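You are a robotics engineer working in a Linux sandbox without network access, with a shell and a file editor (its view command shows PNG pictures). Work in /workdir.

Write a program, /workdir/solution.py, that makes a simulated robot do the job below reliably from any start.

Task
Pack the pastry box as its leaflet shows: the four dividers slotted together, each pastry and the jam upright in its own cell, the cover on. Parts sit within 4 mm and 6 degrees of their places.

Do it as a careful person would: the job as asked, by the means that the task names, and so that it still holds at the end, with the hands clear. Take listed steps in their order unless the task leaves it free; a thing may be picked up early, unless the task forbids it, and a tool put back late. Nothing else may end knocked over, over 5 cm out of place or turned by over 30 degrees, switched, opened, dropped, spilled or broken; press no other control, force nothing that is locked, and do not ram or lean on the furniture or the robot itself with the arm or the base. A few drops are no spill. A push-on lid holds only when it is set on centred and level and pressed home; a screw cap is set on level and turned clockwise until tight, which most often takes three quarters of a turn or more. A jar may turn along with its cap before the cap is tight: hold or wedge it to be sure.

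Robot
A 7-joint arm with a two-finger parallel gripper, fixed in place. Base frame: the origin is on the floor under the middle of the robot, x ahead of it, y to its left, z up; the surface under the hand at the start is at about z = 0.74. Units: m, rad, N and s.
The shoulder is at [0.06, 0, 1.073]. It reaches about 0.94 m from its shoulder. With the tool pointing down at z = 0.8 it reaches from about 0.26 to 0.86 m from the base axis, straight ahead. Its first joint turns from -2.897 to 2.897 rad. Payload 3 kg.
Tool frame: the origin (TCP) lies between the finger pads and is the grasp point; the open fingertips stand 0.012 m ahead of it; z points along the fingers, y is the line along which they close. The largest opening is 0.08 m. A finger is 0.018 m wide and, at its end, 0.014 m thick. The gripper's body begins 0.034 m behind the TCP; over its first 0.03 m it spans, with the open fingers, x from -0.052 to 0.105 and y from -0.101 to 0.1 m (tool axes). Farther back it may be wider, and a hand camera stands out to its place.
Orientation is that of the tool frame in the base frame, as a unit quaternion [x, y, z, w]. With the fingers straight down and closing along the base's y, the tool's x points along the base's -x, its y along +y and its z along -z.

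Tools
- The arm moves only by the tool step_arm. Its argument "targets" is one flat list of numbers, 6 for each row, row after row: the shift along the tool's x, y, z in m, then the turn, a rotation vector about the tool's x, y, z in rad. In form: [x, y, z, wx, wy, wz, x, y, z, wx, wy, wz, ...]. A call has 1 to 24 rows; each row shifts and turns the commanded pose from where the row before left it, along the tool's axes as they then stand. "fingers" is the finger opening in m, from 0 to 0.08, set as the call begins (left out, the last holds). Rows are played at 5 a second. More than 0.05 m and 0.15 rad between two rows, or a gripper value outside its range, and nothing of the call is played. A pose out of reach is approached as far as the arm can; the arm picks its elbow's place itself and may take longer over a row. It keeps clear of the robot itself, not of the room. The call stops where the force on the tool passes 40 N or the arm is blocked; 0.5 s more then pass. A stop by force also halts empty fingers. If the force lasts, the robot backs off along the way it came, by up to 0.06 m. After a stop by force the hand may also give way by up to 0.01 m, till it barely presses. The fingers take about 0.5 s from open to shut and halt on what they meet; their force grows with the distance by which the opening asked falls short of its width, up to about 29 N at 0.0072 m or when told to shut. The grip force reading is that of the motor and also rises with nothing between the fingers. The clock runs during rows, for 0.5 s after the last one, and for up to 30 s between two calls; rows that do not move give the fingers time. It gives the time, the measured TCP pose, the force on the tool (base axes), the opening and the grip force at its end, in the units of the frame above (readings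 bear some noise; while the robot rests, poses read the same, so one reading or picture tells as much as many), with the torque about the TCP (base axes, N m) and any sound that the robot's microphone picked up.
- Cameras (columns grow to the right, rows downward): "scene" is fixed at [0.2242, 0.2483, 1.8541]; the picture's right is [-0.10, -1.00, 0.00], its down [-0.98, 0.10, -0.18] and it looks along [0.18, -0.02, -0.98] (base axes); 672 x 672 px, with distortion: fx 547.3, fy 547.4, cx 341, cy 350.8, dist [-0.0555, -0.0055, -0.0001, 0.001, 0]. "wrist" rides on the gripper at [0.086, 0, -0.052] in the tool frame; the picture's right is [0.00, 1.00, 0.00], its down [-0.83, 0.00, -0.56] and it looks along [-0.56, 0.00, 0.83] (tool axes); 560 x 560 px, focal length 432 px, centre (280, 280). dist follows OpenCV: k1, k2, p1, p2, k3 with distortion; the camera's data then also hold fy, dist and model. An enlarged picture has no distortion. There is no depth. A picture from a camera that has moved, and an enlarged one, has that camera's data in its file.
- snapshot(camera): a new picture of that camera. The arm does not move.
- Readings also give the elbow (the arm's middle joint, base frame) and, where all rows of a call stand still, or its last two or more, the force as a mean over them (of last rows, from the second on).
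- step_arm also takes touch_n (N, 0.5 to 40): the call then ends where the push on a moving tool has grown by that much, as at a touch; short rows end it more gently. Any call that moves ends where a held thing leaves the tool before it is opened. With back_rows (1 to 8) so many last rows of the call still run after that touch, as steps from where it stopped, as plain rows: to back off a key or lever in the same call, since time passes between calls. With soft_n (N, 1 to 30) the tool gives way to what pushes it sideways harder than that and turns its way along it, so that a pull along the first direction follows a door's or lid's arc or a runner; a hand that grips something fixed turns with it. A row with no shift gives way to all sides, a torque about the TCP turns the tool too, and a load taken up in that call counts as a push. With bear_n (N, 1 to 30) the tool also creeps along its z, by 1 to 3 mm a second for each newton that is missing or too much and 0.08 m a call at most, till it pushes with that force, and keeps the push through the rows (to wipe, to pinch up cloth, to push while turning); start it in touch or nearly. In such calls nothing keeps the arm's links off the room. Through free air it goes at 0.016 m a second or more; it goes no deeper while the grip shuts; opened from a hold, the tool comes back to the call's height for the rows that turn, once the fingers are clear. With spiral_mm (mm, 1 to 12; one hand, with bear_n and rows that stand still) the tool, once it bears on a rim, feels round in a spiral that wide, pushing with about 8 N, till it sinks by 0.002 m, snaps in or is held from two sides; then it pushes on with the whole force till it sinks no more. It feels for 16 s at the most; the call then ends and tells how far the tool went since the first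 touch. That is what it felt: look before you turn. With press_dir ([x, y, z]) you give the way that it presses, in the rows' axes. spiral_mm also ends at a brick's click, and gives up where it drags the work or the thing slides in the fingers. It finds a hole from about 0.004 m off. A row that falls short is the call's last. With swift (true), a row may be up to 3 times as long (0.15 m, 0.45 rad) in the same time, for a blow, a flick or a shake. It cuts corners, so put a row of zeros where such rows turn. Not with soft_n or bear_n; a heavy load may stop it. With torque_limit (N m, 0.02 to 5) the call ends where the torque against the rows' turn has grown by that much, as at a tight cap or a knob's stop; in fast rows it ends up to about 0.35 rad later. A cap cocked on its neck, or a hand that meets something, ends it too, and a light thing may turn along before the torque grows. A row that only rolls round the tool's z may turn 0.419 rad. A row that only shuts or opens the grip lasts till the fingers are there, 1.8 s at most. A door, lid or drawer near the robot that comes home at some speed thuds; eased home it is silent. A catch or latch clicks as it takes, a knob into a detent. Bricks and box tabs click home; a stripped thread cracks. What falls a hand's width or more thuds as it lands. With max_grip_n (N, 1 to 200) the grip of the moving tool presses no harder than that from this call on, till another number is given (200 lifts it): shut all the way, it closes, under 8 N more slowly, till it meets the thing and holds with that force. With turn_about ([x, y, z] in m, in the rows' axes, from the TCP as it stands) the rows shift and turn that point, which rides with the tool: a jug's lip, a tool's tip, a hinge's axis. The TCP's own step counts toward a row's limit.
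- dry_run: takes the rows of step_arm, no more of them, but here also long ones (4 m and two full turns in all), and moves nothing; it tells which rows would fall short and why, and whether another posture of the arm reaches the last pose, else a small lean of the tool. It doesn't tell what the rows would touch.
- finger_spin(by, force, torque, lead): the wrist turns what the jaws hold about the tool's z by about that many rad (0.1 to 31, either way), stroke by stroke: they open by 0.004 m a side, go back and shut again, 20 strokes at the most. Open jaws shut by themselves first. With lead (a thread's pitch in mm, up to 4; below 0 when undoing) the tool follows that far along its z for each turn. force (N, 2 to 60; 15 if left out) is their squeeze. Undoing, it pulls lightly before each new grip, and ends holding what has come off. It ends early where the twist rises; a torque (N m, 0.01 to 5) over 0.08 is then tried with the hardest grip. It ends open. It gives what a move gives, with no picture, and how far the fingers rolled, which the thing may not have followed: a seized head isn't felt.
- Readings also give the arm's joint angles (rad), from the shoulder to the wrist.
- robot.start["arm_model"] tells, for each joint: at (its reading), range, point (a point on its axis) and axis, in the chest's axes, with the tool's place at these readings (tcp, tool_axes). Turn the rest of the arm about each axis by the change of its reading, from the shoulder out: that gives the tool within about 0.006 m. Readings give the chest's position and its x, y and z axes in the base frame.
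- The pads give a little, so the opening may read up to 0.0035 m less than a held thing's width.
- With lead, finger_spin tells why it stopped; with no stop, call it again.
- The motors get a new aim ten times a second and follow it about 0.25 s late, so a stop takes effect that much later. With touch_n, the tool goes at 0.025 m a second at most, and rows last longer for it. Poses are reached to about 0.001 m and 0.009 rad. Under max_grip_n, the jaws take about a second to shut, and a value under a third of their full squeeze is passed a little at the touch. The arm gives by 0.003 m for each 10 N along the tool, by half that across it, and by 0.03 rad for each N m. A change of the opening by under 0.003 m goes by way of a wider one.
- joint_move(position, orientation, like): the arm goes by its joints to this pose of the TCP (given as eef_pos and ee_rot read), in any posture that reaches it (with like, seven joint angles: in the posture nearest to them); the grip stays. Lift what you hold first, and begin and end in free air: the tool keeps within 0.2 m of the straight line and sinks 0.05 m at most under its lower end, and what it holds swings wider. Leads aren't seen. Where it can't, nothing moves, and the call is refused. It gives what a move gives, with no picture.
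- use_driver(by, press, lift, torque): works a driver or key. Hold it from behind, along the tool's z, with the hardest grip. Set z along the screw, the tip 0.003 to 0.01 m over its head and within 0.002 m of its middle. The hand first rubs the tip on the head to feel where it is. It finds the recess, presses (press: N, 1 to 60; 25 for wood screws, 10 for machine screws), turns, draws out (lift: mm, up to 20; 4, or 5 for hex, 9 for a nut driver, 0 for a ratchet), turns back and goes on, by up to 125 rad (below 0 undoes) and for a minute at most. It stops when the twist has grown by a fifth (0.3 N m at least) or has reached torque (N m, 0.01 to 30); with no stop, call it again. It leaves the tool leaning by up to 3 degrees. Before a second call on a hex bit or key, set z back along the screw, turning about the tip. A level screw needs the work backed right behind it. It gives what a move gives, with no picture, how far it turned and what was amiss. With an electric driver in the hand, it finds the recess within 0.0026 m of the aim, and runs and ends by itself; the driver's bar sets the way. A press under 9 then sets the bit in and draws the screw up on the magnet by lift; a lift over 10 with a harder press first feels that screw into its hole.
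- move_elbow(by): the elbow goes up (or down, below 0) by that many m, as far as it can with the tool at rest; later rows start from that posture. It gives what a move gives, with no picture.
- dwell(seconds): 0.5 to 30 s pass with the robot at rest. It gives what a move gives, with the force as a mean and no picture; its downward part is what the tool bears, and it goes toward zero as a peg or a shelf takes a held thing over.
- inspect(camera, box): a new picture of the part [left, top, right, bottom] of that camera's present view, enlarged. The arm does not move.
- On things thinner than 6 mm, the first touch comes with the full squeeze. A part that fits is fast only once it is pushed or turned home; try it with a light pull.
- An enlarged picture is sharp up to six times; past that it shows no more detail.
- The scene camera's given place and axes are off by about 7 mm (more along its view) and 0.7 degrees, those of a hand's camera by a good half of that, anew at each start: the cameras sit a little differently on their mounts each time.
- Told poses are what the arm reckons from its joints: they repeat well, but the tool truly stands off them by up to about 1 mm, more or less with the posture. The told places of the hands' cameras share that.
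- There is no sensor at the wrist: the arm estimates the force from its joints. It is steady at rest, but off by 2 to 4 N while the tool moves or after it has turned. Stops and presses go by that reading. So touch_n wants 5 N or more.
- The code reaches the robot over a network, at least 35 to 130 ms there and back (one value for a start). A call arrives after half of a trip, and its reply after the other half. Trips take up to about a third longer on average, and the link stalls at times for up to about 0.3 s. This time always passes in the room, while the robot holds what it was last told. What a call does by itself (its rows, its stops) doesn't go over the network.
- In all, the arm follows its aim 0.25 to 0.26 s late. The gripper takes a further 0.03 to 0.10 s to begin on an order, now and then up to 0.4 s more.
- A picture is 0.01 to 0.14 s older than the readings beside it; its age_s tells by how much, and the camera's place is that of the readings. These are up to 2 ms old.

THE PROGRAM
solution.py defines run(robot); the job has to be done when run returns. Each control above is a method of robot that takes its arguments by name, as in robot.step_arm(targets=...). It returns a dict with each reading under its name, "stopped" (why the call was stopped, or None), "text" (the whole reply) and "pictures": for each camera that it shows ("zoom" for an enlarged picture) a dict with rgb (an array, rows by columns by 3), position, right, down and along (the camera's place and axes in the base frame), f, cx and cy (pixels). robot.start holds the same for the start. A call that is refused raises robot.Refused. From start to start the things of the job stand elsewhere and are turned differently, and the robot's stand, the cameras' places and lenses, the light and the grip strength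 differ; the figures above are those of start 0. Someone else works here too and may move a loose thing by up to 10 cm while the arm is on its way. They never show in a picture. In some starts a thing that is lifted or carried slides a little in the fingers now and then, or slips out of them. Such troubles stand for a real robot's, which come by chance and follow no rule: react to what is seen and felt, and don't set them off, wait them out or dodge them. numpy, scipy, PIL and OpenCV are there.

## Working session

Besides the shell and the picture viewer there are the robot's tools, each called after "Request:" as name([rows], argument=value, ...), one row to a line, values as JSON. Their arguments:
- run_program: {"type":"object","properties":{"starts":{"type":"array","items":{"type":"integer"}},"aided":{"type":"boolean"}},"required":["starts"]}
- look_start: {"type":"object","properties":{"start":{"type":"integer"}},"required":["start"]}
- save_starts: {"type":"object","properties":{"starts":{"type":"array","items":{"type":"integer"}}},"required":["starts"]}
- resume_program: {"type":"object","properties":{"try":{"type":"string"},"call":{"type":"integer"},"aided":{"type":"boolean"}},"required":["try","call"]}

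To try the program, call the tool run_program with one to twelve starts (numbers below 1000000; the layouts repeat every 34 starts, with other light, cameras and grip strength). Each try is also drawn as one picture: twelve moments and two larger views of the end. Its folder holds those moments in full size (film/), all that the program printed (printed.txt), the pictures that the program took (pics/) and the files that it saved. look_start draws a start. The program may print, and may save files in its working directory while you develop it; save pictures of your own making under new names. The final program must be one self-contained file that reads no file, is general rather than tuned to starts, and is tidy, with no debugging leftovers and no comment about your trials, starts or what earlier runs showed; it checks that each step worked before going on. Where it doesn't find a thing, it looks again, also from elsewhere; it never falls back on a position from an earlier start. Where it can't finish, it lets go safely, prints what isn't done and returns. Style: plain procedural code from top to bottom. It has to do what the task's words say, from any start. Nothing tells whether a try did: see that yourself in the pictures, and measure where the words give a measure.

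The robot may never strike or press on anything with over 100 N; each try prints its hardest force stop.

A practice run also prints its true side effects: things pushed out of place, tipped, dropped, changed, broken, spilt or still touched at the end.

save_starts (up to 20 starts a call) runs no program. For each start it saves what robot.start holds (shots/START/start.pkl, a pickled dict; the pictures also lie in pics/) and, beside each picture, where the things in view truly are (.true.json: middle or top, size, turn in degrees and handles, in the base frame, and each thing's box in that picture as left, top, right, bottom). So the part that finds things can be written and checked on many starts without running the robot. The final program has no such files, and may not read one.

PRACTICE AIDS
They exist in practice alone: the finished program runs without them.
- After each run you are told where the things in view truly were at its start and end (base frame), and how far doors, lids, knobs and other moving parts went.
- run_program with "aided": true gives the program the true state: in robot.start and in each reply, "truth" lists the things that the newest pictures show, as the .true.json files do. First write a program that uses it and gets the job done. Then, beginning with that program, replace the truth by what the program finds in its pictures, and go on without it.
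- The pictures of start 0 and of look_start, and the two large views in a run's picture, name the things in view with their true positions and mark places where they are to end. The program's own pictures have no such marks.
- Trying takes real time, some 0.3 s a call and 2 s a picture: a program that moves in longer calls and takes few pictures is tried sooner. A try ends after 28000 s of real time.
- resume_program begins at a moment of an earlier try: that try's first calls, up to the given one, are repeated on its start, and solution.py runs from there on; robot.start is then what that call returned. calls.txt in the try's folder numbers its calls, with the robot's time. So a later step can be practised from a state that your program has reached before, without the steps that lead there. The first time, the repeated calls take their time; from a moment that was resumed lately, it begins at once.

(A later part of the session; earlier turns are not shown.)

```bash
cd /workdir && cat src/p3_vision.py
```

```text
# ---------------------------------------------------------------- fitting models to pictures

MOUNT = pose((0.0864, 0, -0.0519), turn(-0.597 * Y) @ turn(np.pi / 2 * Z))
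SLIDING = np.eye(6)[[0, 1, 5]]
FREE = np.eye(6)
GLARE = 5.25


def new_view(picture, tcp, gap):
    """A hand-camera picture with the tool pose at which it was taken."""
    told = Rotation.from_matrix(np.array([picture[k] for k in ("right", "down", "along")]).T).as_matrix()
    light = cv2.GaussianBlur(picture["rgb"].astype(np.float32), (0, 0), 0.6) + 8
    red, green, blue = np.log(light).transpose(2, 0, 1)
    maps = np.dstack([(red + green) / 2, red - green, green - blue])
    return SimpleNamespace(tool=pose(tcp, told @ MOUNT[:3, :3].T), gap=gap, f=picture["f"],
                           centre=np.array([picture["cx"], picture["cy"]]) - 0.5,
                           maps=maps, usual=np.median(maps[:400:4, ::4], axis=(0, 1)))


def eye(job, view):
    return view.tool @ job.mount


def project(job, view, points):
    local = apply(inverse(eye(job, view)), points)
    return view.f * local[..., :2] / np.maximum(local[..., 2:], 1e-4) + view.centre


def sample(view, pixels):
    pixels = np.clip(pixels, -1, 2000).astype(np.float32)
    return cv2.remap(view.maps, pixels[..., 0], pixels[..., 1], cv2.INTER_LINEAR,
                     borderMode=cv2.BORDER_REPLICATE)


def behind(frame, blocks, points, camera):
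    """Which points have one of these blocks between them and the camera."""
    start = apply(inverse(frame), points)[:, None] - blocks[:, :3]
    ray = (apply(inverse(frame), camera) - blocks[:, :3]) - start
    ray[np.abs(ray) < 1e-9] = 1e-9
    a, b = (-blocks[:, 3:] - start) / ray, (blocks[:, 3:] - start) / ray
    return (np.maximum(np.minimum(a, b).max(2), 0) < np.minimum(np.maximum(a, b).min(2), 1)).any(1)


def grown(blocks, by):
    return blocks + np.r_[0, 0, 0, by, by, by]


def in_sight(job, view, points, thing=None):
    """Which points are in the picture and not hidden by the fingers or by other known things."""
    camera = eye(job, view)[:3, 3]
    pixels = project(job, view, points)
    clear = ((pixels > 4) & (pixels < np.array(view.maps.shape[1::-1]) - 5)).all(1)
    if clear.any():
        clear &= ~behind(view.tool, grown(finger_blocks(view.gap), job.doubt), points, camera)
        for other in job.things:
            if other is not thing and (np.linalg.norm(points[:, :2] - other.pose[:2, 3], axis=1).min()
                                       < 1.5 * MODELS[other.kind].size + 0.08):
                clear &= ~behind(other.pose, grown(MODELS[other.kind].blocks, -0.2 * MM), points, camera)
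    return clear


def near_picture(job, view, thing):
    local = apply(inverse(eye(job, view)), thing.pose[:3, 3])
    return np.abs(local[:2]).max() < local[2] * view.centre[0] / view.f + 1.8 * MODELS[thing.kind].size


def contours(job, thing, view):
    """The outlines of the thing's lumps in a view, as pixel polygons with their points in space."""
    found = []
    for points, contrast in MODELS[thing.kind].lumps:
        points = apply(thing.pose, points)
        pixels = project(job, view, points).astype(np.float32)
        order = cv2.convexHull(pixels, returnPoints=False)[:, 0]
        found.append((pixels[order], points[order], contrast))
    return found


def visible_edges(job, thing, view):
    """Edge rows of the thing, in the base frame, that the thing itself does not hide."""
    shape, camera = MODELS[thing.kind], eye(job, view)[:3, 3]
    rows = shape.edges.copy()
    rows[:, :3] = apply(thing.pose, rows[:, :3])
    rows[:, 3:9] = (rows[:, 3:9].reshape(-1, 3) @ thing.pose[:3, :3].T).reshape(-1, 6)
    rows = [rows[~behind(thing.pose, grown(shape.blocks, -0.3 * MM), rows[:, :3], camera)]]
    lumps = contours(job, thing, view)
    for polygon, points, contrast in lumps:
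        loop = np.vstack([points, points[:1]])
        run = np.r_[0, np.cumsum(np.linalg.norm(np.cross(np.diff(loop, axis=0), unit(points - camera)), axis=1))]
        at = np.arange(0, run[-1], 2 * MM)
        spots, ahead, back = (np.c_[tuple(np.interp((at + d) % run[-1], run, loop[:, k]) for k in range(3))]
                              for d in (0, 0.5 * MM, -0.5 * MM))
        tangent = unit(ahead - back)
        out = unit(np.cross(tangent, spots - camera))
        out *= np.sign(np.sum(out * (spots - points.mean(0)), axis=1, keepdims=True))
        beside = project(job, view, spots + 0.7 * MM * out)
        free = [not any(other is not polygon and cv2.pointPolygonTest(other, tuple(p), False) > 0
                        for other, _, _ in lumps) for p in beside]
        rows.append(np.c_[spots, tangent, out, np.full(len(at), contrast)][free])
    return np.vstack(rows)


def probe(job, thing, views, reach):
    """Looks across every visible edge of the thing for how strong an edge lies at each offset."""
    offsets = np.linspace(-reach, reach, 41)
    parts, share = [], 0
    for view in views:
        if not near_picture(job, view, thing):
            continue
        rows = visible_edges(job, thing, view)
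        rays = rows[:, :3] - eye(job, view)[:3, 3]
        across = np.cross(rows[:, 3:6], unit(rays))
        keep = in_sight(job, view, rows[:, :3], thing) & (np.linalg.norm(across, axis=1) > 0.25)
        if not keep.any():
            continue
        share = max(share, keep.mean())
        rows, across = rows[keep], unit(across[keep])
        across *= np.where(np.sum(across * rows[:, 6:9], axis=1, keepdims=True) < 0, -1, 1)
        grain = np.linalg.norm(rays[keep], axis=1) / view.f
        here = project(job, view, rows[:, :3])
        normal = (project(job, view, rows[:, :3] + MM * across) - here) / MM
        along = (project(job, view, rows[:, :3] + MM * rows[:, 3:6]) - here) * 0.7
        half = np.maximum(grain, max(reach / 16, MODELS[thing.kind].slack / 2))[:, None]
        change = 0
        for side, slide in itertools.product((-1, 1), (-1, 0, 1)):
            pixels = (here + slide * along)[:, None] + (offsets + side * half)[..., None] * normal[:, None]
            change = change + side * sample(view, pixels) / 3
        weights = CONTRASTS[rows[:, 9].astype(int)][:, None]
        strength = np.sum(np.dstack([change, np.abs(change)]) * weights, axis=2)
        parts.append((rows[:, :3], across, np.maximum(strength, 0), grain))
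    if not parts:
        return None
    points, across, strength, grain = (np.concatenate(p) for p in zip(*parts))
    return SimpleNamespace(points=points, across=across, strength=strength, offsets=offsets, share=share,
                           noise=np.hypot(0.7 * grain, MODELS[thing.kind].slack))


def peaks(found):
    """Offset and strength of the best edge near each probed point."""
    offsets, strength = found.offsets, found.strength
    best = np.argmax((strength * (1 - 0.6 * (offsets / offsets[-1]) ** 2))[:, 1:-1], axis=1) + 1
    near = np.abs(np.arange(len(offsets)) - best[:, None]) <= 4
    top = strength[np.arange(len(best)), best]
    mass = near * np.maximum(strength - 0.7 * top[:, None], 0) + 1e-9
    return mass @ offsets / mass.sum(1), top


def solve(slopes, offset, strength, noise, stiffness):
    """Robust least squares for the steps that bring the probed points onto their edges."""
    step = np.zeros(slopes.shape[1])
    for scale in (20, 6, 3, 1.5, 1, 1):
        miss = (offset - slopes @ step) / noise
        weight = strength ** 2 / (strength ** 2 + 0.01) / (1 + (miss / scale) ** 2) ** 2 / noise ** 2
        step = np.linalg.solve(slopes.T @ (slopes * weight[:, None]) + np.diag(stiffness),
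                               slopes.T @ (weight * offset))
    return step


def vote(slopes, found):
    """The step, out of a grid of them, that puts the most points on an edge."""
    count, reach = slopes.shape[1], found.offsets[-1]
    ticks = {1: 33, 2: 25, 3: 13, 4: 7}.get(count, 5)
    steps = np.array(list(itertools.product(np.linspace(-1, 1, ticks), repeat=count))) * 0.75 * reach
    worth = ndimage.maximum_filter1d(found.strength / (found.strength + 0.15), 2 * (12 // ticks) + 1, axis=1)
    worth = ndimage.gaussian_filter1d(worth, 1.0, axis=1)
    pick = np.arange(0, len(worth), 1 + len(worth) // 700)
    index = np.clip(np.rint(steps @ slopes[pick].T * (20 / reach) + 20).astype(int), 0, 40)
    return steps[np.argmax(worth[pick, index].mean(1) - 0.01 * np.sum((steps / reach) ** 2, axis=1))]


def slopes_of(found, origin):
    return np.c_[found.across, np.cross(found.points - origin, found.across)]


def moved(frame, twist, origin):
    axes = turn(twist[3:])
    return pose(origin + twist[:3] + axes @ (frame[:3, 3] - origin), axes @ frame[:3, :3])


def fit(job, thing, views, reach=4 * MM, ways=SLIDING, origin=None):
    """Moves the thing, in the given ways, onto the pictures' edges; notes how well it matches."""
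    shape = MODELS[thing.kind]
    if not shape.period and thing.pose[2, 2] ** 2 > 0.99 and ways is SLIDING:
        ways = ways[:2]
    ways = ways * np.repeat([1, 1 / shape.size], 3)
    thing.match = thing.seen = 0.0
    fine = 2
    while fine >= 0:
        least = max(1.5 * MM, 2.5 * shape.slack)
        found = probe(job, thing, views, max(reach, least))
        if found is None or len(found.points) < 10:
            return thing
        centre = thing.pose[:3, 3] if origin is None else origin
        slopes = slopes_of(found, centre) @ ways.T
        if reach > least:
            thing.pose = moved(thing.pose, vote(slopes, found) @ ways, centre)
            reach *= 0.45
        else:
            if fine and len(ways):
                step = solve(slopes, *peaks(found), found.noise, np.full(len(ways), MM ** -2))
                thing.pose = moved(thing.pose, step @ ways, centre)
            fine -= 1
    offset, strength = peaks(found)
    hits = np.minimum(strength / 0.12, 1) * np.exp(-0.5 * (offset / found.noise) ** 2)
    telling = (found.across @ thing.pose[:3, :3][:, np.abs(thing.pose[2, :3]) < 0.75]) ** 2
    thing.match = np.sqrt(hits.mean() * np.min(hits @ telling / (telling.sum(0) + 1)))
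    thing.seen = found.share
    return thing


def likeness(job, thing, views):
    """From 0 to 1, how well the top of a pastry has the dark lines and the redness of its kind."""
    height, lines, redness = TOPS[thing.kind]
    steps = np.arange(-12, 13)
    spots = apply(thing.pose, np.dstack([*np.meshgrid(steps, steps), np.full((25, 25), height)]) * MM)
    views = [view for view in views if in_sight(job, view, spots[::8, ::8].reshape(-1, 3), thing).mean() > 0.9]
    if not views or thing.pose[2, 2] < 0.9:
        return 0.85
    view = max(views, key=lambda view: unit(eye(job, view)[:3, 3] - thing.pose[:3, 3])[2]
               - 3 * max(0, np.median(sample(view, project(job, view, spots))[..., 0]) - GLARE))
    light, red, yellow = sample(view, project(job, view, spots)).transpose(2, 0, 1)
    depth = max(np.percentile(ndimage.grey_closing(light, (5, 5)) - light, 90), 0.002)
    red = np.median(red) - job.neutral
    pale = max(0, 0.3 - np.median(yellow) + view.usual[2])
    return np.exp(-np.linalg.norm([np.log(depth / np.clip(depth, *lines)), (red - np.clip(red, *redness)) / 0.2, pale / 0.4]))


def read_heading(job, thing, views):
    """Turns the box or the cover half round if its print shows that it faces the other way."""
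    spots, lighter = np.array(PRINTS[thing.kind]) * MM, 0
    for view in views:
        pair = apply(thing.pose, np.array([spots, spots * (-1, -1, 1)]))
        light = sample(view, project(job, view, pair))[..., 0]
        lighter += np.sum((light[0] - light[1])[in_sight(job, view, pair[0], thing)
                                                & in_sight(job, view, pair[1], thing)])
    if lighter < 0:
        thing.pose = turned_round(thing.pose)


def read_slots(job, thing, views):
    """Turns a flat divider half round if its slots show along its other edge."""
    slot, side = SLOTS[thing.kind]
    spots = np.array([[(s * slot + aside, 0, side * z) for s in (-1, 1) for z in (3, 5, 7)]
                      for aside in (0, -6, 6)]) * MM
    clearer = 0
    for view in views:
        pair = np.array([apply(frame, spots) for frame in (thing.pose, turned_round(thing.pose))])
        if in_sight(job, view, pair.reshape(-1, 3), thing).mean() > 0.7:
            own, other = (sample(view, project(job, view, points)) for points in pair)
            clearer += np.abs(own[0] - own[1:].mean(0)).sum() - np.abs(other[0] - other[1:].mean(0)).sum()
    if clearer < 0:
        thing.pose = turned_round(thing.pose)


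def calibrate(job, box, views):
    """Finds how the camera sits on its mount, and the counter's height, from views of the box."""
    twins = [fit(job, new_thing("box", box.pose), [view], 14 * MM) for view in views]
    pairs = [(view, twin.pose) for view, twin in zip(views, twins) if twin.match > 0.2 and twin.seen > 0.35]
    if len(pairs) < 5:
        return 0
    for stage in range(7):
        slopes, parts = [], []
        for view, start in pairs:
            found = probe(job, new_thing("box", start), [view], (3 if stage < 3 else 1.5) * MM)
            lag = np.sum((apply(box.pose @ inverse(start), found.points) - found.points) * found.across, axis=1)
            camera = eye(job, view)
            own = slopes_of(found, camera[:3, 3]).reshape(-1, 3) @ camera[:3, :3]
            slopes.append(np.c_[slopes_of(found, box.pose[:3, 3])[:, [0, 1, 2, 5]], -own.reshape(-1, 6)])
            offset, strength = peaks(found)
            parts.append((offset - lag, strength, found.noise))
        step = solve(np.vstack(slopes), *(np.concatenate(p) for p in zip(*parts)), np.full(10, 1e4))
        box.pose = moved(box.pose, np.r_[step[:3], 0, 0, step[3]], box.pose[:3, 3])
        job.mount = job.mount @ pose(step[4:7], turn(step[7:]))
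        agree = [fit(job, new_thing("box", box.pose), [view], 0, FREE[:0]).match for view, _ in pairs]
        pairs = [(view, box.pose) for (view, _), match in zip(pairs, agree)
                 if stage != 3 or match > 0.7 * np.median(agree)]
    job.table = box.pose[2, 3]
    return sum(match > 0.55 for match in agree)
```

```bash
cd /workdir && cat src/p4_search.py src/p5_room.py
```

```text
# ---------------------------------------------------------------- searching pictures for things

GRID = 2.5 * MM
WAIST = 16 * MM * Z


def open_pixels(job, view, hiders):
    """The part of a picture that neither the fingers nor these things cover."""
    mask = np.ones(view.maps.shape[:2], np.uint8)
    solids = [(view.tool, grown(finger_blocks(view.gap), job.doubt))]
    for frame, blocks in solids + [(thing.pose, MODELS[thing.kind].blocks) for thing in hiders]:
        for points in corners(frame, blocks).reshape(-1, 8, 3):
            if apply(inverse(eye(job, view)), points)[:, 2].min() > 5 * MM:
                cv2.fillConvexPoly(mask, cv2.convexHull(project(job, view, points).astype(np.int32)), 0)
    return cv2.erode(mask, np.ones((7, 7)), borderValue=0)


def skin(job, thing, view):
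    """Points on the surface of a pastry, one for every few pixels in which this view shows it."""
    camera = inverse(thing.pose) @ eye(job, view)
    pixels = 4 * np.argwhere((open_pixels(job, view, []) > open_pixels(job, view, [thing]))[::4, ::4])[:, ::-1]
    rays = np.c_[(pixels - view.centre) / view.f, np.ones(len(pixels))] @ camera[:3, :3].T
    depth = np.full(len(rays), np.inf)
    for points, _ in MODELS[thing.kind].lumps:
        faces = ConvexHull(points).equations
        slant = rays @ faces[:, :3].T
        meets = (0.8 * MM - faces @ camera[:, 3]) / slant
        enter, leave = np.where(slant < 0, meets, -np.inf).max(1), np.where(slant > 0, meets, np.inf).min(1)
        depth = np.minimum(depth, np.where(enter < leave, enter, np.inf))
    return apply(thing.pose, camera[:3, 3] + (rays * depth[:, None])[np.isfinite(depth)])


def details(job, view, points):
    """The pattern of fine lines that a view shows at these points, whatever the light."""
    maps = cv2.GaussianBlur(view.maps, (0, 0), 1.2)
    steep = np.minimum(np.hypot(cv2.Sobel(maps, cv2.CV_32F, 0, 1), cv2.Sobel(maps, cv2.CV_32F, 1, 0)).sum(2), 0.6)
    fine = cv2.GaussianBlur(steep, (0, 0), 1.5) - cv2.GaussianBlur(steep, (0, 0), 6)
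    found = cv2.remap(fine, project(job, view, points).astype(np.float32), None, cv2.INTER_LINEAR)
    return unit(found - found.mean(1, keepdims=True))


def slide_between(job, first, second):
    """How the held pastry has shifted and turned in the plane of the pads from one view to another."""
    points = skin(job, new_thing(job.held.kind, first.tool @ job.hold), first)
    local = apply(inverse(first.tool), points)
    local = local[in_sight(job, first, points, job.held) & in_sight(job, second, apply(second.tool, local), job.held)]
    if len(local) < 150:
        return np.eye(4)
    pattern, best = details(job, first, apply(first.tool, local)[None])[0], np.zeros(3)
    for size, ticks in ((0, (0, 0, 0)), (1.3, (4, 4, 9)), (0.5, (2, 2, 2)), (0.2, (2, 2, 2))):
        steps = best + size * np.array(list(itertools.product(*(range(-k, k + 1) for k in ticks))))
        slides = [pose((x * MM, 0, (z + 10) * MM), turn(0.05 * a * Y)) @ pose(-10 * MM * Z) for x, z, a in steps]
        alike = details(job, second, np.array([apply(second.tool @ slide, local) for slide in slides])) @ pattern
        index = np.argmax(alike - 0.004 * np.linalg.norm(steps, axis=1))
        best, still = steps[index], still if size else alike[0]
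    return slides[index] if alike[index] > still + 0.12 else np.eye(4)


def new_chart(job, views, middle, reach, hiders=()):
    """A square of the counter, to be drawn from above at any height out of these views."""
    count = int(2 * reach / GRID)
    return SimpleNamespace(views=views, masks=[open_pixels(job, view, hiders) for view in views],
                           origin=np.array(middle[:2]) - count / 2 * GRID, count=count, layers={}, answers={})


def layer(job, chart, height):
    """Colours and their slopes on a level plane, each spot from the view that sees it most steeply."""
    if height not in chart.layers:
        steps = np.arange(chart.count) * GRID
        spots = np.dstack([*np.meshgrid(chart.origin[0] + steps, chart.origin[1] + steps),
                           np.full((chart.count,) * 2, job.table + height * MM)]).astype(np.float32)
        drawn, best = np.zeros((chart.count, chart.count, 9), np.float32), np.full(spots.shape[:2], np.inf)
        for view, mask in zip(chart.views, chart.masks):
            camera = eye(job, view)[:3, 3]
            pixels = np.clip(project(job, view, spots), -9, 2000).astype(np.float32)
            smooth = cv2.GaussianBlur(view.maps, (0, 0), 0.3 * GRID * view.f / (camera[2] - job.table))
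            colours = cv2.remap(smooth, pixels, None, cv2.INTER_LINEAR)
            colours -= np.float32([view.usual[0], job.neutral, 0])
            far = np.hypot(spots[..., 0] - camera[0], spots[..., 1] - camera[1]) + 0.3 * camera[2]
            use = (cv2.remap(mask, pixels, None, cv2.INTER_NEAREST) > 0) & (far < best)
            slopes = [cv2.Sobel(colours, cv2.CV_32F, *way, scale=0.25) for way in ((1, 0), (0, 1))]
            np.copyto(drawn, np.dstack([colours, *slopes]), where=use[..., None])
            best[use] = far[use]
        chart.layers[height] = np.ascontiguousarray(drawn.transpose(2, 0, 1)), np.isfinite(best)
    return chart.layers[height]


def has_colour(colour, light, redness):
    """From 0 to 1, given brightness and redness over what is usual in the picture."""
    return np.clip((-redness / 0.3 - 0.5, (redness - 0.08) / 0.15, light / 0.3 - 0.3)[colour], 0, 1)


def answer(job, chart, height, style, heading):
    """How well each spot shows an edge of this contrast and heading, or with no heading this colour."""
    key = height, style, heading
    if key not in chart.answers:
        drawn, known = layer(job, chart, height)
        if heading is None:
            worth = has_colour(style, drawn[0], drawn[1])
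        else:
            c, s = np.float32(level(heading * np.pi / 12)[:2])
            across, along = c * drawn[3:6] + s * drawn[6:], c * drawn[6:] - s * drawn[3:6]
            weights = CONTRASTS[style]
            strength = (np.tensordot(weights[:3], across, 1) + np.tensordot(weights[3:], np.abs(across), 1)
                        - 1.5 * np.tensordot(np.abs(weights[:3]) + weights[3:], np.abs(along), 1))
            worth = cv2.blur(cv2.dilate(np.clip(strength / 0.2, 0, 1), np.ones((3, 3))), (2, 2))
        chart.answers[key] = np.pad(np.uint8(100 * np.where(known, worth, 0.25)), 100, constant_values=25)
    return chart.answers[key]


def marks_of(job, kind, rest):
    """What a thing lying so shows from above: rows of (x, y, height, style, heading, weight)."""
    above = SimpleNamespace(tool=pose(Z, turn(np.pi * X)) @ inverse(job.mount), f=1000, centre=np.zeros(2))
    rows = visible_edges(job, new_thing(kind, rest), above)
    rows = rows[np.abs(rows[:, 5]) < 0.6]
    rows = rows[np.linspace(0, len(rows) - 1, min(len(rows), 90)).astype(int)]
    normal = np.cross(rows[:, 3:6], Z)
    normal *= np.where(np.sum(normal * rows[:, 6:9], axis=1, keepdims=True) < 0, -1, 1)
    patches = MODELS[kind].patches
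    return np.vstack([np.c_[rows[:, :3], rows[:, 9], bearing(normal.T), np.full(len(rows), 1 / len(rows))],
                      np.c_[apply(rest, patches[:, :3]), patches[:, 3], np.full(len(patches), np.nan), patches[:, 4]]])


def sweep(job, chart, kind, rest, most):
    """The likeliest poses of such a thing on the chart, best first."""
    shape, marks = MODELS[kind], marks_of(job, kind, rest)
    period = shape.period if abs(rest[2, 2]) > 0.99 else 2 * np.pi
    coarse = 6 if shape.size < 0.15 else 12
    heights = [int(h) for h in np.rint(marks[:, 2] / MM / coarse) * coarse]
    best, facing = np.full((chart.count,) * 2, -np.inf, np.float32), np.zeros((chart.count,) * 2)
    for angle in np.linspace(0, period, max(1, int(period * shape.size / (5 * MM))), endpoint=False):
        cells = np.clip(np.rint(marks[:, :2] @ turn(angle * Z)[:2, :2].T / GRID), -100, 100).astype(int) + 100
        score = np.zeros_like(best)
        for weight in np.unique(marks[:, 5]):
            total = np.zeros(best.shape, np.uint16)
            for i in np.nonzero(marks[:, 5] == weight)[0]:
                heading = None if np.isnan(marks[i, 4]) else round((marks[i, 4] + angle) * 12 / np.pi) % 24
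                x, y = cells[i]
                total += answer(job, chart, heights[i], int(marks[i, 3]), heading)[y:y + chart.count, x:x + chart.count]
            score += total * np.float32(weight / 100)
        facing[score > best] = angle
        best = np.maximum(best, score)
    found = []
    ys, xs = np.nonzero(best == ndimage.maximum_filter(best, 9))
    for i in np.argsort(-best[ys, xs]):
        place = np.r_[chart.origin + GRID * np.array([xs[i], ys[i]]), job.table]
        thing = new_thing(kind, pose(place, turn(facing[ys[i], xs[i]] * Z)) @ rest)
        thing.score = best[ys[i], xs[i]] / np.maximum(marks[:, 5], 0).sum()
        if all(spread(thing.pose, other.pose) > 12 * MM for other in found):
            found.append(thing)
        if len(found) == most:
            break
    return found


def missing(job, kind):
    return COUNTS[kind] - sum(thing.kind == kind for thing in job.things)


def known(job, kind):
    return next((thing for thing in job.things if thing.kind == kind), None)


def ground(job, place):
    """The height of what a thing at this place stands on."""
    for kind, half, height in (("box", (93, 78), 3), ("pan", (115, 128), 1.3), ("rack", (68, 62), 2)):
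        holder = known(job, kind)
        if holder and np.all(np.abs(apply(inverse(holder.pose), place)[:2]) < np.array(half) * MM):
            return job.table + height * MM
    return job.table


def settle(job, thing):
    """Sets a part's height by what it stands on."""
    if thing.kind in DIVIDERS + PASTRIES:
        rest = max(MODELS[thing.kind].rests, key=lambda rest: rest[2, :3] @ thing.pose[2, :3])
        thing.pose = shifted(thing.pose, (ground(job, thing.pose[:3, 3]) + rest[2, 3] - thing.pose[2, 3]) * Z)
    return thing


def judge(job, thing, views, reach, ways=SLIDING):
    """Fits a pastry, and lowers its match as far as its top looks unlike its kind."""
    fit(job, thing, views, reach, ways, apply(thing.pose, WAIST))
    thing.match *= likeness(job, thing, views)
    return thing


def fit_large(job, thing, views):
    """Until the camera is calibrated the views disagree, and the best of them judges the match."""
    fit(job, fit(job, thing, views, 20 * MM), views, 6 * MM)
    if job.doubt > MM and thing.seen:
        twins = [fit(job, new_thing(thing.kind, thing.pose), [view], 10 * MM) for view in views]
        thing.match = max(twin.match * min(1, twin.seen / (0.8 * thing.seen)) for twin in twins)
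    return thing


def upright_at(job, views, place, kind):
    """Upright pastries of this kind, facing every way, fitted to what lies at this place."""
    guesses = [settle(job, new_thing(kind, pose(place, turn(angle * Z))))
               for angle in np.arange(0, max(MODELS[kind].period, 0.1), np.pi / 4)]
    return [judge(job, guess, views, 9 * MM) for guess in guesses if likeness(job, guess, views) > 0.45]


def tumbled_at(job, views, place, kind):
    """Pastries of this kind, tipped every way, fitted to what lies at this place."""
    guesses = [fit(job, new_thing(kind, pose(place + 0.02 * Z, axes) @ pose(-WAIST)), views, 14 * MM, FREE[:3])
               for axes in Rotation.create_group("I").as_matrix()]
    guesses = [judge(job, judge(job, guess, views, 10 * MM, FREE), views, 6 * MM, FREE)
               for guess in sorted(guesses, key=lambda guess: -guess.match)[:8]]
    floats = [apply(guess.pose, WAIST)[2] - WAIST[2] - ground(job, place) for guess in guesses]
    return [guess for guess, high in zip(guesses, floats) if (6 if is_upright(guess) else -6) * MM < high < 35 * MM]


def admit(job, guesses, least):
    """Adds the best of these guesses to the known things, as far as such things are missing."""
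    for guess in sorted(guesses, key=lambda guess: -credit(job, guess)):
        overlap = -room_of(job, guess.pose, MODELS[guess.kind].blocks)
        if (credit(job, guess) > least and missing(job, guess.kind)
                and guess.seen > (0.25 if guess.kind in LARGE else 0.45)
                and overlap < (2.5 if guess.kind in DIVIDERS else 6 if is_upright(guess) else 9) * MM
                and not any(guess.kind in DIVIDERS and other.kind in DIVIDERS and alongside(guess, other)
                            for other in job.things)):
            job.things.append(guess)


def credit(job, guess):
    """A guess's match, lowered where it lies far from the other things of the job."""
    holder = (guess.kind in PASTRIES and known(job, "pan")) or known(job, "box")
    return guess.match - (2 * max(0, spread(holder.pose, guess.pose) - 0.46) if holder else 0)


def alongside(a, b):
    """Whether two dividers would be much the same piece."""
    local = inverse(a.pose) @ b.pose
    return abs(local[0, 0]) > 0.9 and abs(local[0, 3]) < 0.12 and np.hypot(*local[1:3, 3]) < 9 * MM


def pastry_spots(job, chart):
    """Places on the chart where something like a pastry lies and none is known, the likeliest first."""
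    spots = [spot for kind in ("brioche", "jam", "chocolate roll") for spot in sweep(job, chart, kind, np.eye(4), 14)]
    taken, found = [thing.pose @ pose(WAIST) for thing in job.things if thing.kind in PASTRIES], []
    for spot in sorted(spots, key=lambda spot: -spot.score):
        if all(spread(spot.pose, place) > 12 * MM for place in taken):
            taken.append(spot.pose)
            found.append(spot)
    return found


def find_dividers(job, chart, kinds):
    guesses = []
    for lying, least in enumerate((0.78, 0.68)):
        guesses += [fit(job, settle(job, guess), chart.views, 9 * MM) for kind in kinds if missing(job, kind)
                    for guess in sweep(job, chart, kind, MODELS[kind].rests[lying], 12)]
        admit(job, guesses, least)


def find_pastries(job, chart, kinds):
    guesses = [guess for spot in pastry_spots(job, chart) if spot.score > 0.6
               for kind in kinds for guess in upright_at(job, chart.views, spot.pose[:3, 3], kind)]
    admit(job, guesses, 0.75)
    fallen = [kind for kind in kinds if missing(job, kind) and any(thing.kind == kind for thing in job.lost)]
    for spot, kind in itertools.product(pastry_spots(job, chart)[:4] if fallen else (), fallen):
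        guesses += tumbled_at(job, chart.views, spot.pose[:3, 3], kind)
    admit(job, guesses, 0.62)


def discover(job, views, middle, reach, kinds):
    """Searches the views for the missing things of these kinds, from the large to the small."""
    chart = new_chart(job, views, middle, reach)
    for kind in (kind for kind in LARGE if kind in kinds and missing(job, kind)):
        guesses = sweep(job, chart, kind, MODELS[kind].rests[0], 4)
        admit(job, [fit_large(job, guess, views) for guess in guesses if guess.score > 0.5], 0.6)
        if kind == "cover" and known(job, kind):
            read_heading(job, known(job, kind), views)
    chart = new_chart(job, views, middle, reach, [t for t in job.things if t.kind in ("leaflet", "cover")])
    for find, family in ((find_dividers, DIVIDERS), (find_pastries, PASTRIES)):
        if wanted := [kind for kind in family if kind in kinds and missing(job, kind)]:
            find(job, chart, wanted)
# ---------------------------------------------------------------- room for the hand, and reach

SHOULDER = np.array([0.06, 0, 1.073])
HAND = np.array([(0, 0, -67, 33, 106, 35), (-26, 0, -68, 31, 34, 38),
                 (66, 0, -68, 43, 36, 38), (0, 0, -180, 62, 62, 80)]) * MM
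SPINS = (-1.97, 3.54)


def downward(heading):
    """The tool's axes with the fingers down and the camera looking toward this heading."""
    return np.c_[-level(heading), level(heading + np.pi / 2), -Z]


def separation(a, blocks_a, b, blocks_b):
    """A lower bound on the distance between two sets of blocks; below zero they overlap."""
    own, other = a[:3, :3].T, b[:3, :3].T
    axes = unit(np.vstack([own, other, np.cross(own[:, None], other).reshape(9, 3) + 1e-9])).T
    between = (apply(a, blocks_a[:, :3]) @ axes)[:, None] - apply(b, blocks_b[:, :3]) @ axes
    extent = (blocks_a[:, 3:] @ np.abs(own @ axes))[:, None] + blocks_b[:, 3:] @ np.abs(other @ axes)
    return (np.abs(between) - extent).max(2).min()


def room_of(job, frame, blocks, without=()):
    """How far these blocks stay from the known things."""
    room = 0.1
    for thing in job.things:
        shape = MODELS[thing.kind]
        if spread(frame, thing.pose) < 1.5 * shape.size + 0.25 and thing not in without:
            room = min(room, separation(frame, blocks, thing.pose, shape.blocks))
    return room


def wrist_of(tool):
    """Where the forearm ends, from the shoulder, and the direction to there from the tool's axis."""
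    ahead = tool[:3, 2]
    joint = tool[:3, 3] - 0.207 * ahead - SHOULDER
    inward = -unit(joint * (1, 1, 0))
    inward = unit(inward - (inward @ ahead) * ahead)
    return joint + 0.088 * inward, inward


def room_for_hand(job, tool, gap, without=()):
    wrist = np.r_[apply(inverse(tool), SHOULDER + wrist_of(tool)[0]), 0.045, 0.045, 0.045]
    blocks = np.vstack([HAND, finger_blocks(gap), wrist])
    return min(corners(tool, blocks)[:, 2].min() - job.table, room_of(job, tool, blocks, without))


def posture(tool):
    """A tool pose as bearing, radius and height about the shoulder, spin of the wrist, and lean."""
    arm = tool[:3, 3] - SHOULDER
    lean = swing(-Z, tool[:3, 2])
    heading = bearing(-(lean.T @ tool[:3, 0]))
    spin = wrap(heading - bearing(arm) - np.mean(SPINS)) + np.mean(SPINS)
    return np.r_[bearing(arm), np.hypot(*arm[:2]), tool[2, 3], spin, turn(-bearing(arm) * Z) @ turn_of(lean)]


def tool_at(stance):
    side, radius, height, spin = stance[:4]
    return pose(SHOULDER * (1, 1, 0) + radius * level(side) + height * Z,
                turn(turn(side * Z) @ stance[4:]) @ downward(side + spin))


def strain(tool):
    """Zero well within the arm's reach, one at its limit, more beyond it."""
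    ahead, (wrist, inward) = tool[:3, 2], wrist_of(tool)
    span = np.linalg.norm(wrist)
    elbow = np.arccos(np.clip((0.393 ** 2 + span ** 2 - 0.327 ** 2) / (2 * 0.393 * span), -1, 1))
    forearm = turn(elbow * unit(np.cross(Z, wrist))) @ unit(wrist)
    bend = np.arctan2(-forearm @ inward, forearm @ ahead)
    spin = np.arctan2(np.cross(tool[:3, 0], inward) @ ahead, tool[:3, 0] @ inward)
    spin = abs(wrap(spin - np.mean(SPINS))) - np.ptp(SPINS) / 2
    return max(0, 1 + (span - 0.712) / 0.03, 1 + (0.27 - span) / 0.03, 1 + spin / 0.2, 1 - bend / 0.3)
```

```bash
cd /workdir && cat src/p6_plans.py src/p7_motion.py
```

```text
# ---------------------------------------------------------------- choosing grips

# For each kind: directions across which it can be held (degrees), its width there, the height
# that the fingertips come down to, and how much worse that hold is than the best. From ROUGH on,
# the thing may shift as the fingers close, so that such a hold serves only to set it aside.
ALL_ROUND = range(0, 180, 15)
ROUGH = 2
HOLDS = {"long divider": [([90], 3, -5, 0), ([90], 3, -1, 0.6)],
         "short divider": [([90], 3, -5, 0), ([90], 3, -1, 0.6)],
         "cover": [([90], 5, 55, 0), ([90], 5, 62, 0.5)],
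         "croissant": [([90], 37, 14, 0), ([90], 37, 16, 0.6), ([90], 37, 9, 0),
                       ([70, 110], 39, 14.5, 2), ([60, 120], 41, 14, 2.2),
                       ([60, 120, 45, 135], 44, 7, 2.4), ([30, 150], 50, 5, 3), ([15, 165, 0], 55, 4.5, 3.4)],
         "chocolate roll": [([0], 47, 13, 0), ([0], 47, 17, 1), ([0], 47, 22, 3), ([90], 38, 11, 0.3), ([90], 38, 6, 0.3),
                            ([70, 110], 46, 10, 2), ([25, 45, 135, 155], 51, 15, 2.2)],
         "swirl": [(ALL_ROUND, 41, 18, 0), (ALL_ROUND, 41, 22, 0.8), (ALL_ROUND, 41, 13, 0), (ALL_ROUND, 41, 6, 0.2)],
         "brioche": [(ALL_ROUND, 18, 27.3, 0), (ALL_ROUND, 41, 10, 0.3), (ALL_ROUND, 41, 5, 0.3)],
         "jam": [(ALL_ROUND, 40, 22, 0), (ALL_ROUND, 40, 32, 0.5), (ALL_ROUND, 40, 12, 0.3)]}

# Where a pastry that has fallen over can be held: directions, its width there, the height above its foot.
GIRTHS = {"croissant": [([90, 65, 115], 38, 12)],
          "chocolate roll": [([0], 47, 13), ([90], 38, 12), ([45, 135], 51, 13)],
          "swirl": [(ALL_ROUND, 41, 15)],
          "brioche": [(ALL_ROUND, 41, 13), (ALL_ROUND, 18, 31)],
          "jam": [(ALL_ROUND, 40, 20)]}
PITCHES = (0, 12, -12, 24, -24, 34, -32, 42, 48)
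TILTS = np.radians([0, 15, 30, 60, 90, 110])


@functools.cache
def upright_grips(kind):
    """The tool's pose in the thing's frame as the fingers close, and once it is held, since a
    divider then lies flat to the pads."""
    grips, slides = [], [0]
    if kind in DIVIDERS:
        slides = [0, 10, -10] + [s * u for u in range(22, int(MODELS[kind].size / MM) - 8, 10) for s in (-1, 1)]
    rolls = [0, 7, -7, 14, -14, 21, -21, 27, -27] if MODELS[kind].period and kind != "cover" else [0]
    for directions, width, tips, worse in HOLDS[kind]:
        for across, flip, slide, pitch, roll in itertools.product(directions, (-90, 90), slides, PITCHES, rolls):
            tools = [pose(np.array([slide, 0, tips + 5]) * MM, downward(np.radians(across + flip))
                          @ turn(np.radians(lean) * X) @ turn(np.radians(pitch) * Y)) @ pose(-7 * MM * Z)
                     for lean in (roll, 0)]
            grips.append(SimpleNamespace(
                pose=tools[0], held=tools[kind in DIVIDERS], width=width * MM,
                true=kind in DIVIDERS or (roll == 0 and worse < ROUGH),
                cost=worse + abs(slide) / 70 + abs(pitch) / (40 if pitch > 0 else 25) + abs(roll) / 12))
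    return grips


def flat_grips(thing):
    """Pinches of a flat divider by its edges, with the fingertips just above what it lies on."""
    grips = []
    for slide, flip, roll in itertools.product(range(-42, 43, 14), (0, np.pi), (0, 3, -3)):
        tools = [inverse(thing.pose) @ pose(apply(thing.pose, slide * MM * X) + (0.5 + 0.4 * abs(lean)) * MM * Z,
                                            downward(bearing(thing.pose[:3, 0]) + flip) @ turn(np.radians(lean) * X))
                 @ pose(-12 * MM * Z) for lean in (roll, 0)]
        grips.append(SimpleNamespace(pose=tools[0], held=tools[1], width=20 * MM, true=False,
                                     cost=abs(slide) / 70 + abs(roll) / 3))
    return grips


def tumbled_grips(thing):
    """Grips round the girth of a pastry that has fallen over; the best come at it from its own top."""
    grips = []
    for directions, width, height in GIRTHS[thing.kind]:
        for across, flip, pitch, depth, aside in itertools.product(directions, (-1, 1), PITCHES, (8, 2, -3), (0, 7, -7)):
            line = flip * thing.pose[:3, :3] @ level(np.radians(across))
            axes = swing(level(bearing(line)), line) @ downward(bearing(line) - np.pi / 2) @ turn(np.radians(pitch) * Y)
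            tool = pose(height * MM * Z, thing.pose[:3, :3].T @ axes) @ pose(np.array([aside, 0, depth - 12]) * MM)
            if abs(line[2]) < 0.5:
                grips.append(SimpleNamespace(
                    pose=tool, held=tool, width=width * MM, true=False,
                    cost=2 * np.arccos(np.clip(-tool[2, 2], -1, 1)) + 3 * abs(line[2]) + abs(pitch) / 60
                    + (8 - depth) ** 2 / 60 + abs(aside) / 14))
    return grips


def grips_of(thing):
    """The ways to hold a thing as it lies, best first."""
    if is_flat(thing):
        grips = flat_grips(thing)
    elif thing.kind in PASTRIES and not is_upright(thing):
        grips = tumbled_grips(thing)
    else:
        grips = upright_grips(thing.kind)
    return sorted(grips, key=lambda grip: grip.cost)


def tightness(room):
    """What it costs to work with so little room."""
    return np.inf if room < 0.7 * MM else max(0, 1 - room / (5 * MM)) ** 2 * 2


def is_spoilt(thing, grip):
    """Whether a grip much like this has failed on the thing where it lies now."""
    return any(far < 5 * MM and angle < 0.3 for far, angle in (apart(thing.pose @ grip.pose, tool) for tool in thing.spoilt))


def taking(job, thing, grip, without=()):
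    """How to come at the thing for this grip, or None."""
    tool = thing.pose @ grip.pose
    cost = strain(tool)
    if cost > 1:
        return None
    without, best = (thing, *without), None
    for play, narrow in ((16 * MM, 0), (11 * MM, 0.3), (7 * MM, 0.8)):
        gap = grip.width + play * (0.7 if thing.kind in DIVIDERS else 1)
        room = room_for_hand(job, tool, gap, without)
        if room < 0.7 * MM:
            continue
        above, back = (min(room_for_hand(job, shifted(tool, d * way), gap, without)
                           for d in (0.012, 0.025, 0.045, 0.07)) for way in (Z, -tool[:3, 2]))
        total = cost + narrow + tightness(min(room, above))
        if best is None or total < best.cost:
            best = SimpleNamespace(gap=gap, way=-tool[:3, 2] if back > min(room, above) - MM else Z, cost=total)
        if room > 5 * MM:
            break
    return best if best and best.cost < np.inf else None


def like_poses(kind, goal, grip):
    """The poses at the goal that look alike."""
    if kind == "cover" or goal[2, 2] < 0.99:
        turns = [0]
    elif MODELS[kind].period:
        turns = np.arange(0, 6.28, MODELS[kind].period)
    else:
        turns = np.arange(4) * np.pi / 2 - bearing(grip.held[:3, 1])
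    return [goal @ pose(axes=turn(angle * Z)) for angle in turns]


def laying(job, thing, grip, goal, without=()):
    """Where the tool lets go of the thing so that it ends at the goal, or None."""
    gap, without, best = grip.width + 8 * MM, (thing, *without), None
    for end in like_poses(thing.kind, goal, grip):
        tool = end @ grip.held
        cost = strain(tool)
        if cost > 1:
            continue
        cost += 0.3 * apart(tool, job.tool)[1] if job.held else 0
        drop, most = 0, 14 * MM if thing.kind in PASTRIES else 0
        least = 1.9 * MM if most else 0.9 * MM
        while drop <= most and (room := room_for_hand(job, shifted(tool, drop * Z), gap, without)) < least:
            drop += 1.1 * least - room
        if drop > most:
            continue
        above = min(room_for_hand(job, shifted(tool, (drop + d) * Z), gap, without) for d in (0.008, 0.025, 0.05))
        cost += drop / (10 * MM) + tightness(above if most else min(above, room))
        if cost < (best.cost if best else np.inf):
            best = SimpleNamespace(end=end, tool=shifted(tool, drop * Z), gap=gap, drop=drop, cost=cost)
    return best


def best_plan(job, things, goal, limit=np.inf):
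    """The best way to bring one of the things to the goal in a single move, or None."""
    best = None
    for thing in things:
        for grip in grips_of(thing):
            if grip.cost > limit:
                break
            take = grip.true and not is_spoilt(thing, grip) and taking(job, thing, grip)
            lay = take and grip.cost + take.cost < limit and laying(job, thing, grip, goal)
            if lay and grip.cost + take.cost + lay.cost < limit:
                limit = grip.cost + take.cost + lay.cost
                best = SimpleNamespace(thing=thing, grip=grip, take=take, spot=None, cost=limit)
    return best


def takings(job, thing, without=()):
    """The few best ways to take a thing, whatever comes after."""
    plans = []
    for grip in grips_of(thing):
        take = None if is_spoilt(thing, grip) else taking(job, thing, grip, without)
        if take:
            plans.append(SimpleNamespace(thing=thing, grip=grip, take=take, cost=grip.cost + take.cost))
        if len(plans) > 30:
            break
    return sorted(plans, key=lambda plan: plan.cost)[:4]


def free_spots(job, thing):
    """Places on the counter, among the known things and well within reach, with the most room first."""
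    hull = cv2.convexHull(np.float32([other.pose[:2, 3] for other in job.things]))
    pad, spots = np.array([(0, 0, 20, 22, 22, 20)]) * MM, []
    for side, radius in itertools.product(job.side + np.arange(-1.2, 1.2, 0.05), np.arange(0.38, 0.75, 0.03)):
        spot = SHOULDER * (1, 1, 0) + radius * level(side)
        if cv2.pointPolygonTest(hull, tuple(spot[:2]), True) > -0.01:
            spot = pose(spot + ground(job, spot) * Z)
            room = room_of(job, spot, pad, [thing])
            if room > 8 * MM and spot[2, 3] < job.table + 1.5 * MM:
                spots.append((0.1 * spread(spot, thing.pose) - min(room, MODELS[thing.kind].size + 0.015), spot))
    return [spot for _, spot in sorted(spots, key=lambda spot: spot[0])[:12]]


def tipped(kind, grip, tilt):
    """A thing's pose on level ground, tipped by so much toward where this grip would have the tool upright."""
    hinge = grip.held[:3, 1]
    axes = turn(tilt * hinge * (-1 if np.cross(grip.held[:3, 2], -Z) @ hinge < 0 else 1))
    if not tilt:
        return MODELS[kind].rests[0]
    points = np.vstack([points for points, _ in MODELS[kind].lumps])
    return pose(np.r_[-(axes @ WAIST)[:2], -(points @ axes[2]).min()], axes)


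def parking(job, thing, grip, goal, tilt=0):
    """A free place where the thing can be laid from this grip, and from where it can go to the goal."""
    start, spoilt, rest, found = thing.pose, thing.spoilt, tipped(thing.kind, grip, tilt), None
    for spot, angle in itertools.product(free_spots(job, thing), np.arange(0, 6.28, np.pi / 6)):
        end = spot @ pose(axes=turn((bearing(start[:3, 0]) + angle) * Z)) @ rest
        thing.pose, thing.spoilt = end, []
        lay = room_of(job, end, MODELS[thing.kind].blocks, [thing]) > 8 * MM and laying(job, thing, grip, end)
        if lay and lay.cost < 2 + tilt and (goal is None or tilt or best_plan(job, [thing], goal, limit=2.5)):
            found = end
            break
    thing.pose, thing.spoilt = start, spoilt
    return found


def leaning_spot(job, thing, grip):
    """Where a flat divider is let go so that it leans on the ends of the rack's rails, top edge up."""
    rack, up = known(job, "rack"), np.sign(thing.pose[2, 1]) * Z
    for side in (-1, 1) if rack else ():
        end = rack.pose @ pose(np.array([0, side * 64.3, 10.5]) * MM, np.c_[np.cross(up, -side * Y), up, -side * Y])
        tool = pose(end[:3, 3] + 8 * MM * Z, (end @ grip.held)[:3, :3])
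        if (room_of(job, shifted(end, -9 * MM * Z), MODELS[thing.kind].blocks, [thing, rack]) > 4 * MM
                and room_for_hand(job, tool, 36 * MM, [thing]) > 0 and laying(job, thing, grip, end)):
            return end
    return None


def setting_aside(job, thing, goal):
    """A plan that sets the thing down elsewhere, as upright as can be, or None."""
    plans = takings(job, thing)
    for tilt, plan in itertools.product([0] if is_upright(thing) or is_flat(thing) else TILTS, plans):
        if is_flat(thing):
            plan.spot = leaning_spot(job, thing, plan.grip)
        else:
            plan.spot = parking(job, thing, plan.grip, goal, tilt)
        if plan.spot is not None:
            return plan
    return None


def side_step(job, things, goal, movable):
    """A plan that sets one of the things down where it can be gripped better, or clears a neighbour away."""
    for thing in things:
        if plan := setting_aside(job, thing, goal):
            return plan
    for thing in things:
        for other in sorted(movable, key=lambda other: spread(other.pose, thing.pose)):
            if other is not thing and spread(other.pose, thing.pose) < 0.12 and takings(job, thing, [other]):
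                if plan := setting_aside(job, other, None):
                    return plan
    return None
# ---------------------------------------------------------------- moving and looking

WIDE = 0.08
CARRY = 0.055


def measured(job):
    return pose(job.reading["eef_pos"], Rotation.from_quat(job.reading["ee_rot"]).as_matrix())


def move(job, path, rest=3, **options):
    """Leads the tool straight from pose to pose; tells whether it got to the last without a stop."""
    rows, at = [], job.tool
    for goal in path:
        far, angle = apart(at, goal)
        for left in range(int(max(far / 0.04, angle / 0.13)) + 1, 0, -1):
            before, at = at, between(at, goal, 1 / left)
            step = inverse(before) @ at
            rows.append(np.r_[step[:3, 3], turn_of(step[:3, :3])])
    rows += [np.zeros(6)] * rest
    for first in range(0, len(rows), 24):
        job.reading = job.robot.step_arm(targets=np.ravel(rows[first:first + 24]).tolist(), **options)
        if job.reading["stopped"]:
            break
    far, angle = apart(at, measured(job))
    arrived = not job.reading["stopped"] and far < 3 * MM and angle < 0.03
    job.tool = between(at, measured(job), 0.5 if arrived else 1)
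    if job.held:
        job.held.pose = measured(job) @ job.hold
        if job.reading["stopped"] and job.reading["finger_force"] < 2:
            job.reading = job.robot.step_arm(targets=[0.0] * 36)
        if job.reading["finger_gap"] < 0.45 * job.gap:
            lose(job, job.held)
            job.held = None
    return arrived


def set_fingers(job, gap, force=200):
    """Opens or shuts the fingers and waits until they have come to rest."""
    job.gap = min(gap, WIDE)
    move(job, [], 3, fingers=float(job.gap), max_grip_n=force)
    for _ in range(4):
        before = job.reading["finger_gap"]
        if abs(before - job.gap) < MM or job.held:
            break
        move(job, [], 1)
        if abs(job.reading["finger_gap"] - before) < 0.4 * MM:
            break
    job.gap = job.reading["finger_gap"]


def room_on_way(job, tool):
    """How far the hand and its load stay from the known things and from any low unknown one."""
    room, lowest = room_for_hand(job, tool, job.gap, [job.held]), corners(tool, finger_blocks(job.gap))[:, 2].min()
    if job.held:
        load = tool @ job.hold, MODELS[job.held.kind].blocks
        room, lowest = min(room, room_of(job, *load, [job.held])), min(lowest, corners(*load)[:, 2].min())
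    return min(room, lowest - job.table - 0.04) if strain(tool) < 1.4 else -1


def route(job, goal):
    """The way to a pose: round about the shoulder, and higher or farther in where that is needed."""
    start, end = posture(job.tool), posture(goal)
    enough = min(0.02, room_on_way(job, job.tool), room_on_way(job, goal)) - 3 * MM
    best, most = None, -np.inf
    for rise, radius in ((0, 1), (0, 0.6), (0, 0.5), (0.02, 1), (0.04, 0.7), (0.04, 0.55), (0.04, 0.45),
                         (0.09, 0.6), (0.15, 0.45), (0.3, 0.45)):
        stances = [start, start.copy(), end.copy(), end]
        for via in stances[1:3]:
            via[4:] *= 1 if via[1] < radius else 0.5
            via[1:3] = min(via[1], radius), max(start[2], end[2]) + rise
        path = []
        for a, b in zip(stances, stances[1:]):
            count = int(np.linalg.norm((b - a) * (a[1], 1, 1, 0.3, 0.3, 0.3, 0.3)) / 0.033 + 0.97)
            path += [tool_at(a + (b - a) * (i + 1) / count) for i in range(count)]
        path = path[:-1] + [goal]
        room = min(room_on_way(job, tool) for tool in path)
        if room > most:
            best, most = path, room
        if room >= enough:
            break
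    return best


def mend_posture(job):
    """Brings the elbow back above the arm where it has wandered to the side."""
    if abs(job.reading["joint angles"][2]) > 0.45:
        side, _, _, spin = posture(job.tool)[:4]
        try:
            if room_on_way(job, job.tool) > 0.07:
                job.robot.joint_move(position=job.reading["eef_pos"], orientation=job.reading["ee_rot"],
                                     like=[float(side), 0, 0, 2.2, 0, 0.8, float(-spin)])
            else:
                job.robot.move_elbow(by=0.3)
        except job.robot.Refused:
            pass
        move(job, [])


def travel(job, goal):
    """Goes to a pose through free air; tells whether it got there, with its load if it had one."""
    load = job.held
    for _ in range(2):
        arrived = move(job, route(job, goal))
        if job.held is not load:
            return False
        if not arrived and apart(job.tool, goal)[0] > 3 * MM:
            side, radius, height, spin = posture(job.tool)[:4]
            move(job, route(job, tool_at(np.r_[side, np.clip(radius, 0.45, 0.6), max(height, job.table + 0.2), spin, 0, 0, 0])))
        mend_posture(job)
        if apart(job.tool, goal)[0] < 3 * MM and apart(job.tool, goal)[1] < 0.05:
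            return job.held is load
    return False


def look(job):
    picture = job.robot.snapshot(camera="wrist")["pictures"]["wrist"]
    return new_view(picture, job.reading["eef_pos"], job.reading["finger_gap"])


def viewpoint(target, spin, pitch, distance):
    """The tool pose from which the camera has this point in the middle of its picture."""
    axes = downward(bearing(target - SHOULDER) + spin) @ turn(pitch * Y)
    return pose(target - axes @ (distance * MOUNT[:3, 2] + MOUNT[:3, 3]), axes)


def can_look(job, tool, target):
    camera = (tool @ MOUNT)[:3, 3]
    return (strain(tool) < 0.8 and room_on_way(job, tool) > 0.025
            and not any(behind(thing.pose, MODELS[thing.kind].blocks, target[None], camera)[0]
                        for thing in job.things if thing.kind == "leaflet"))


def overlook(job, place, distance=0.3, count=1, spin=None):
    """Views of a place on the counter from above, each from another side."""
    target, views = np.r_[place[:2], job.table + 0.02], []
    for _ in range(count):
        wish = posture(job.tool)[3] if spin is None or views else spin
        options = []
        for turned, pitch, extra in itertools.product(np.arange(-1.6, 3.3, 0.4), (0.6, 0.35, 0.1), (0, 0.08)):
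            tool = viewpoint(target, turned, pitch, distance + extra)
            again = max([0] + [np.pi - apart(tool, view.tool)[1] for view in views])
            options.append((0.4 * abs(turned - wish) + 2 * abs(pitch - 0.4) + 10 * extra + 1.2 * again, tool))
        tool = next((tool for _, tool in sorted(options, key=lambda option: option[0])
                     if can_look(job, tool, target)), None)
        if tool is not None and travel(job, tool):
            views.append(look(job))
    return views
```

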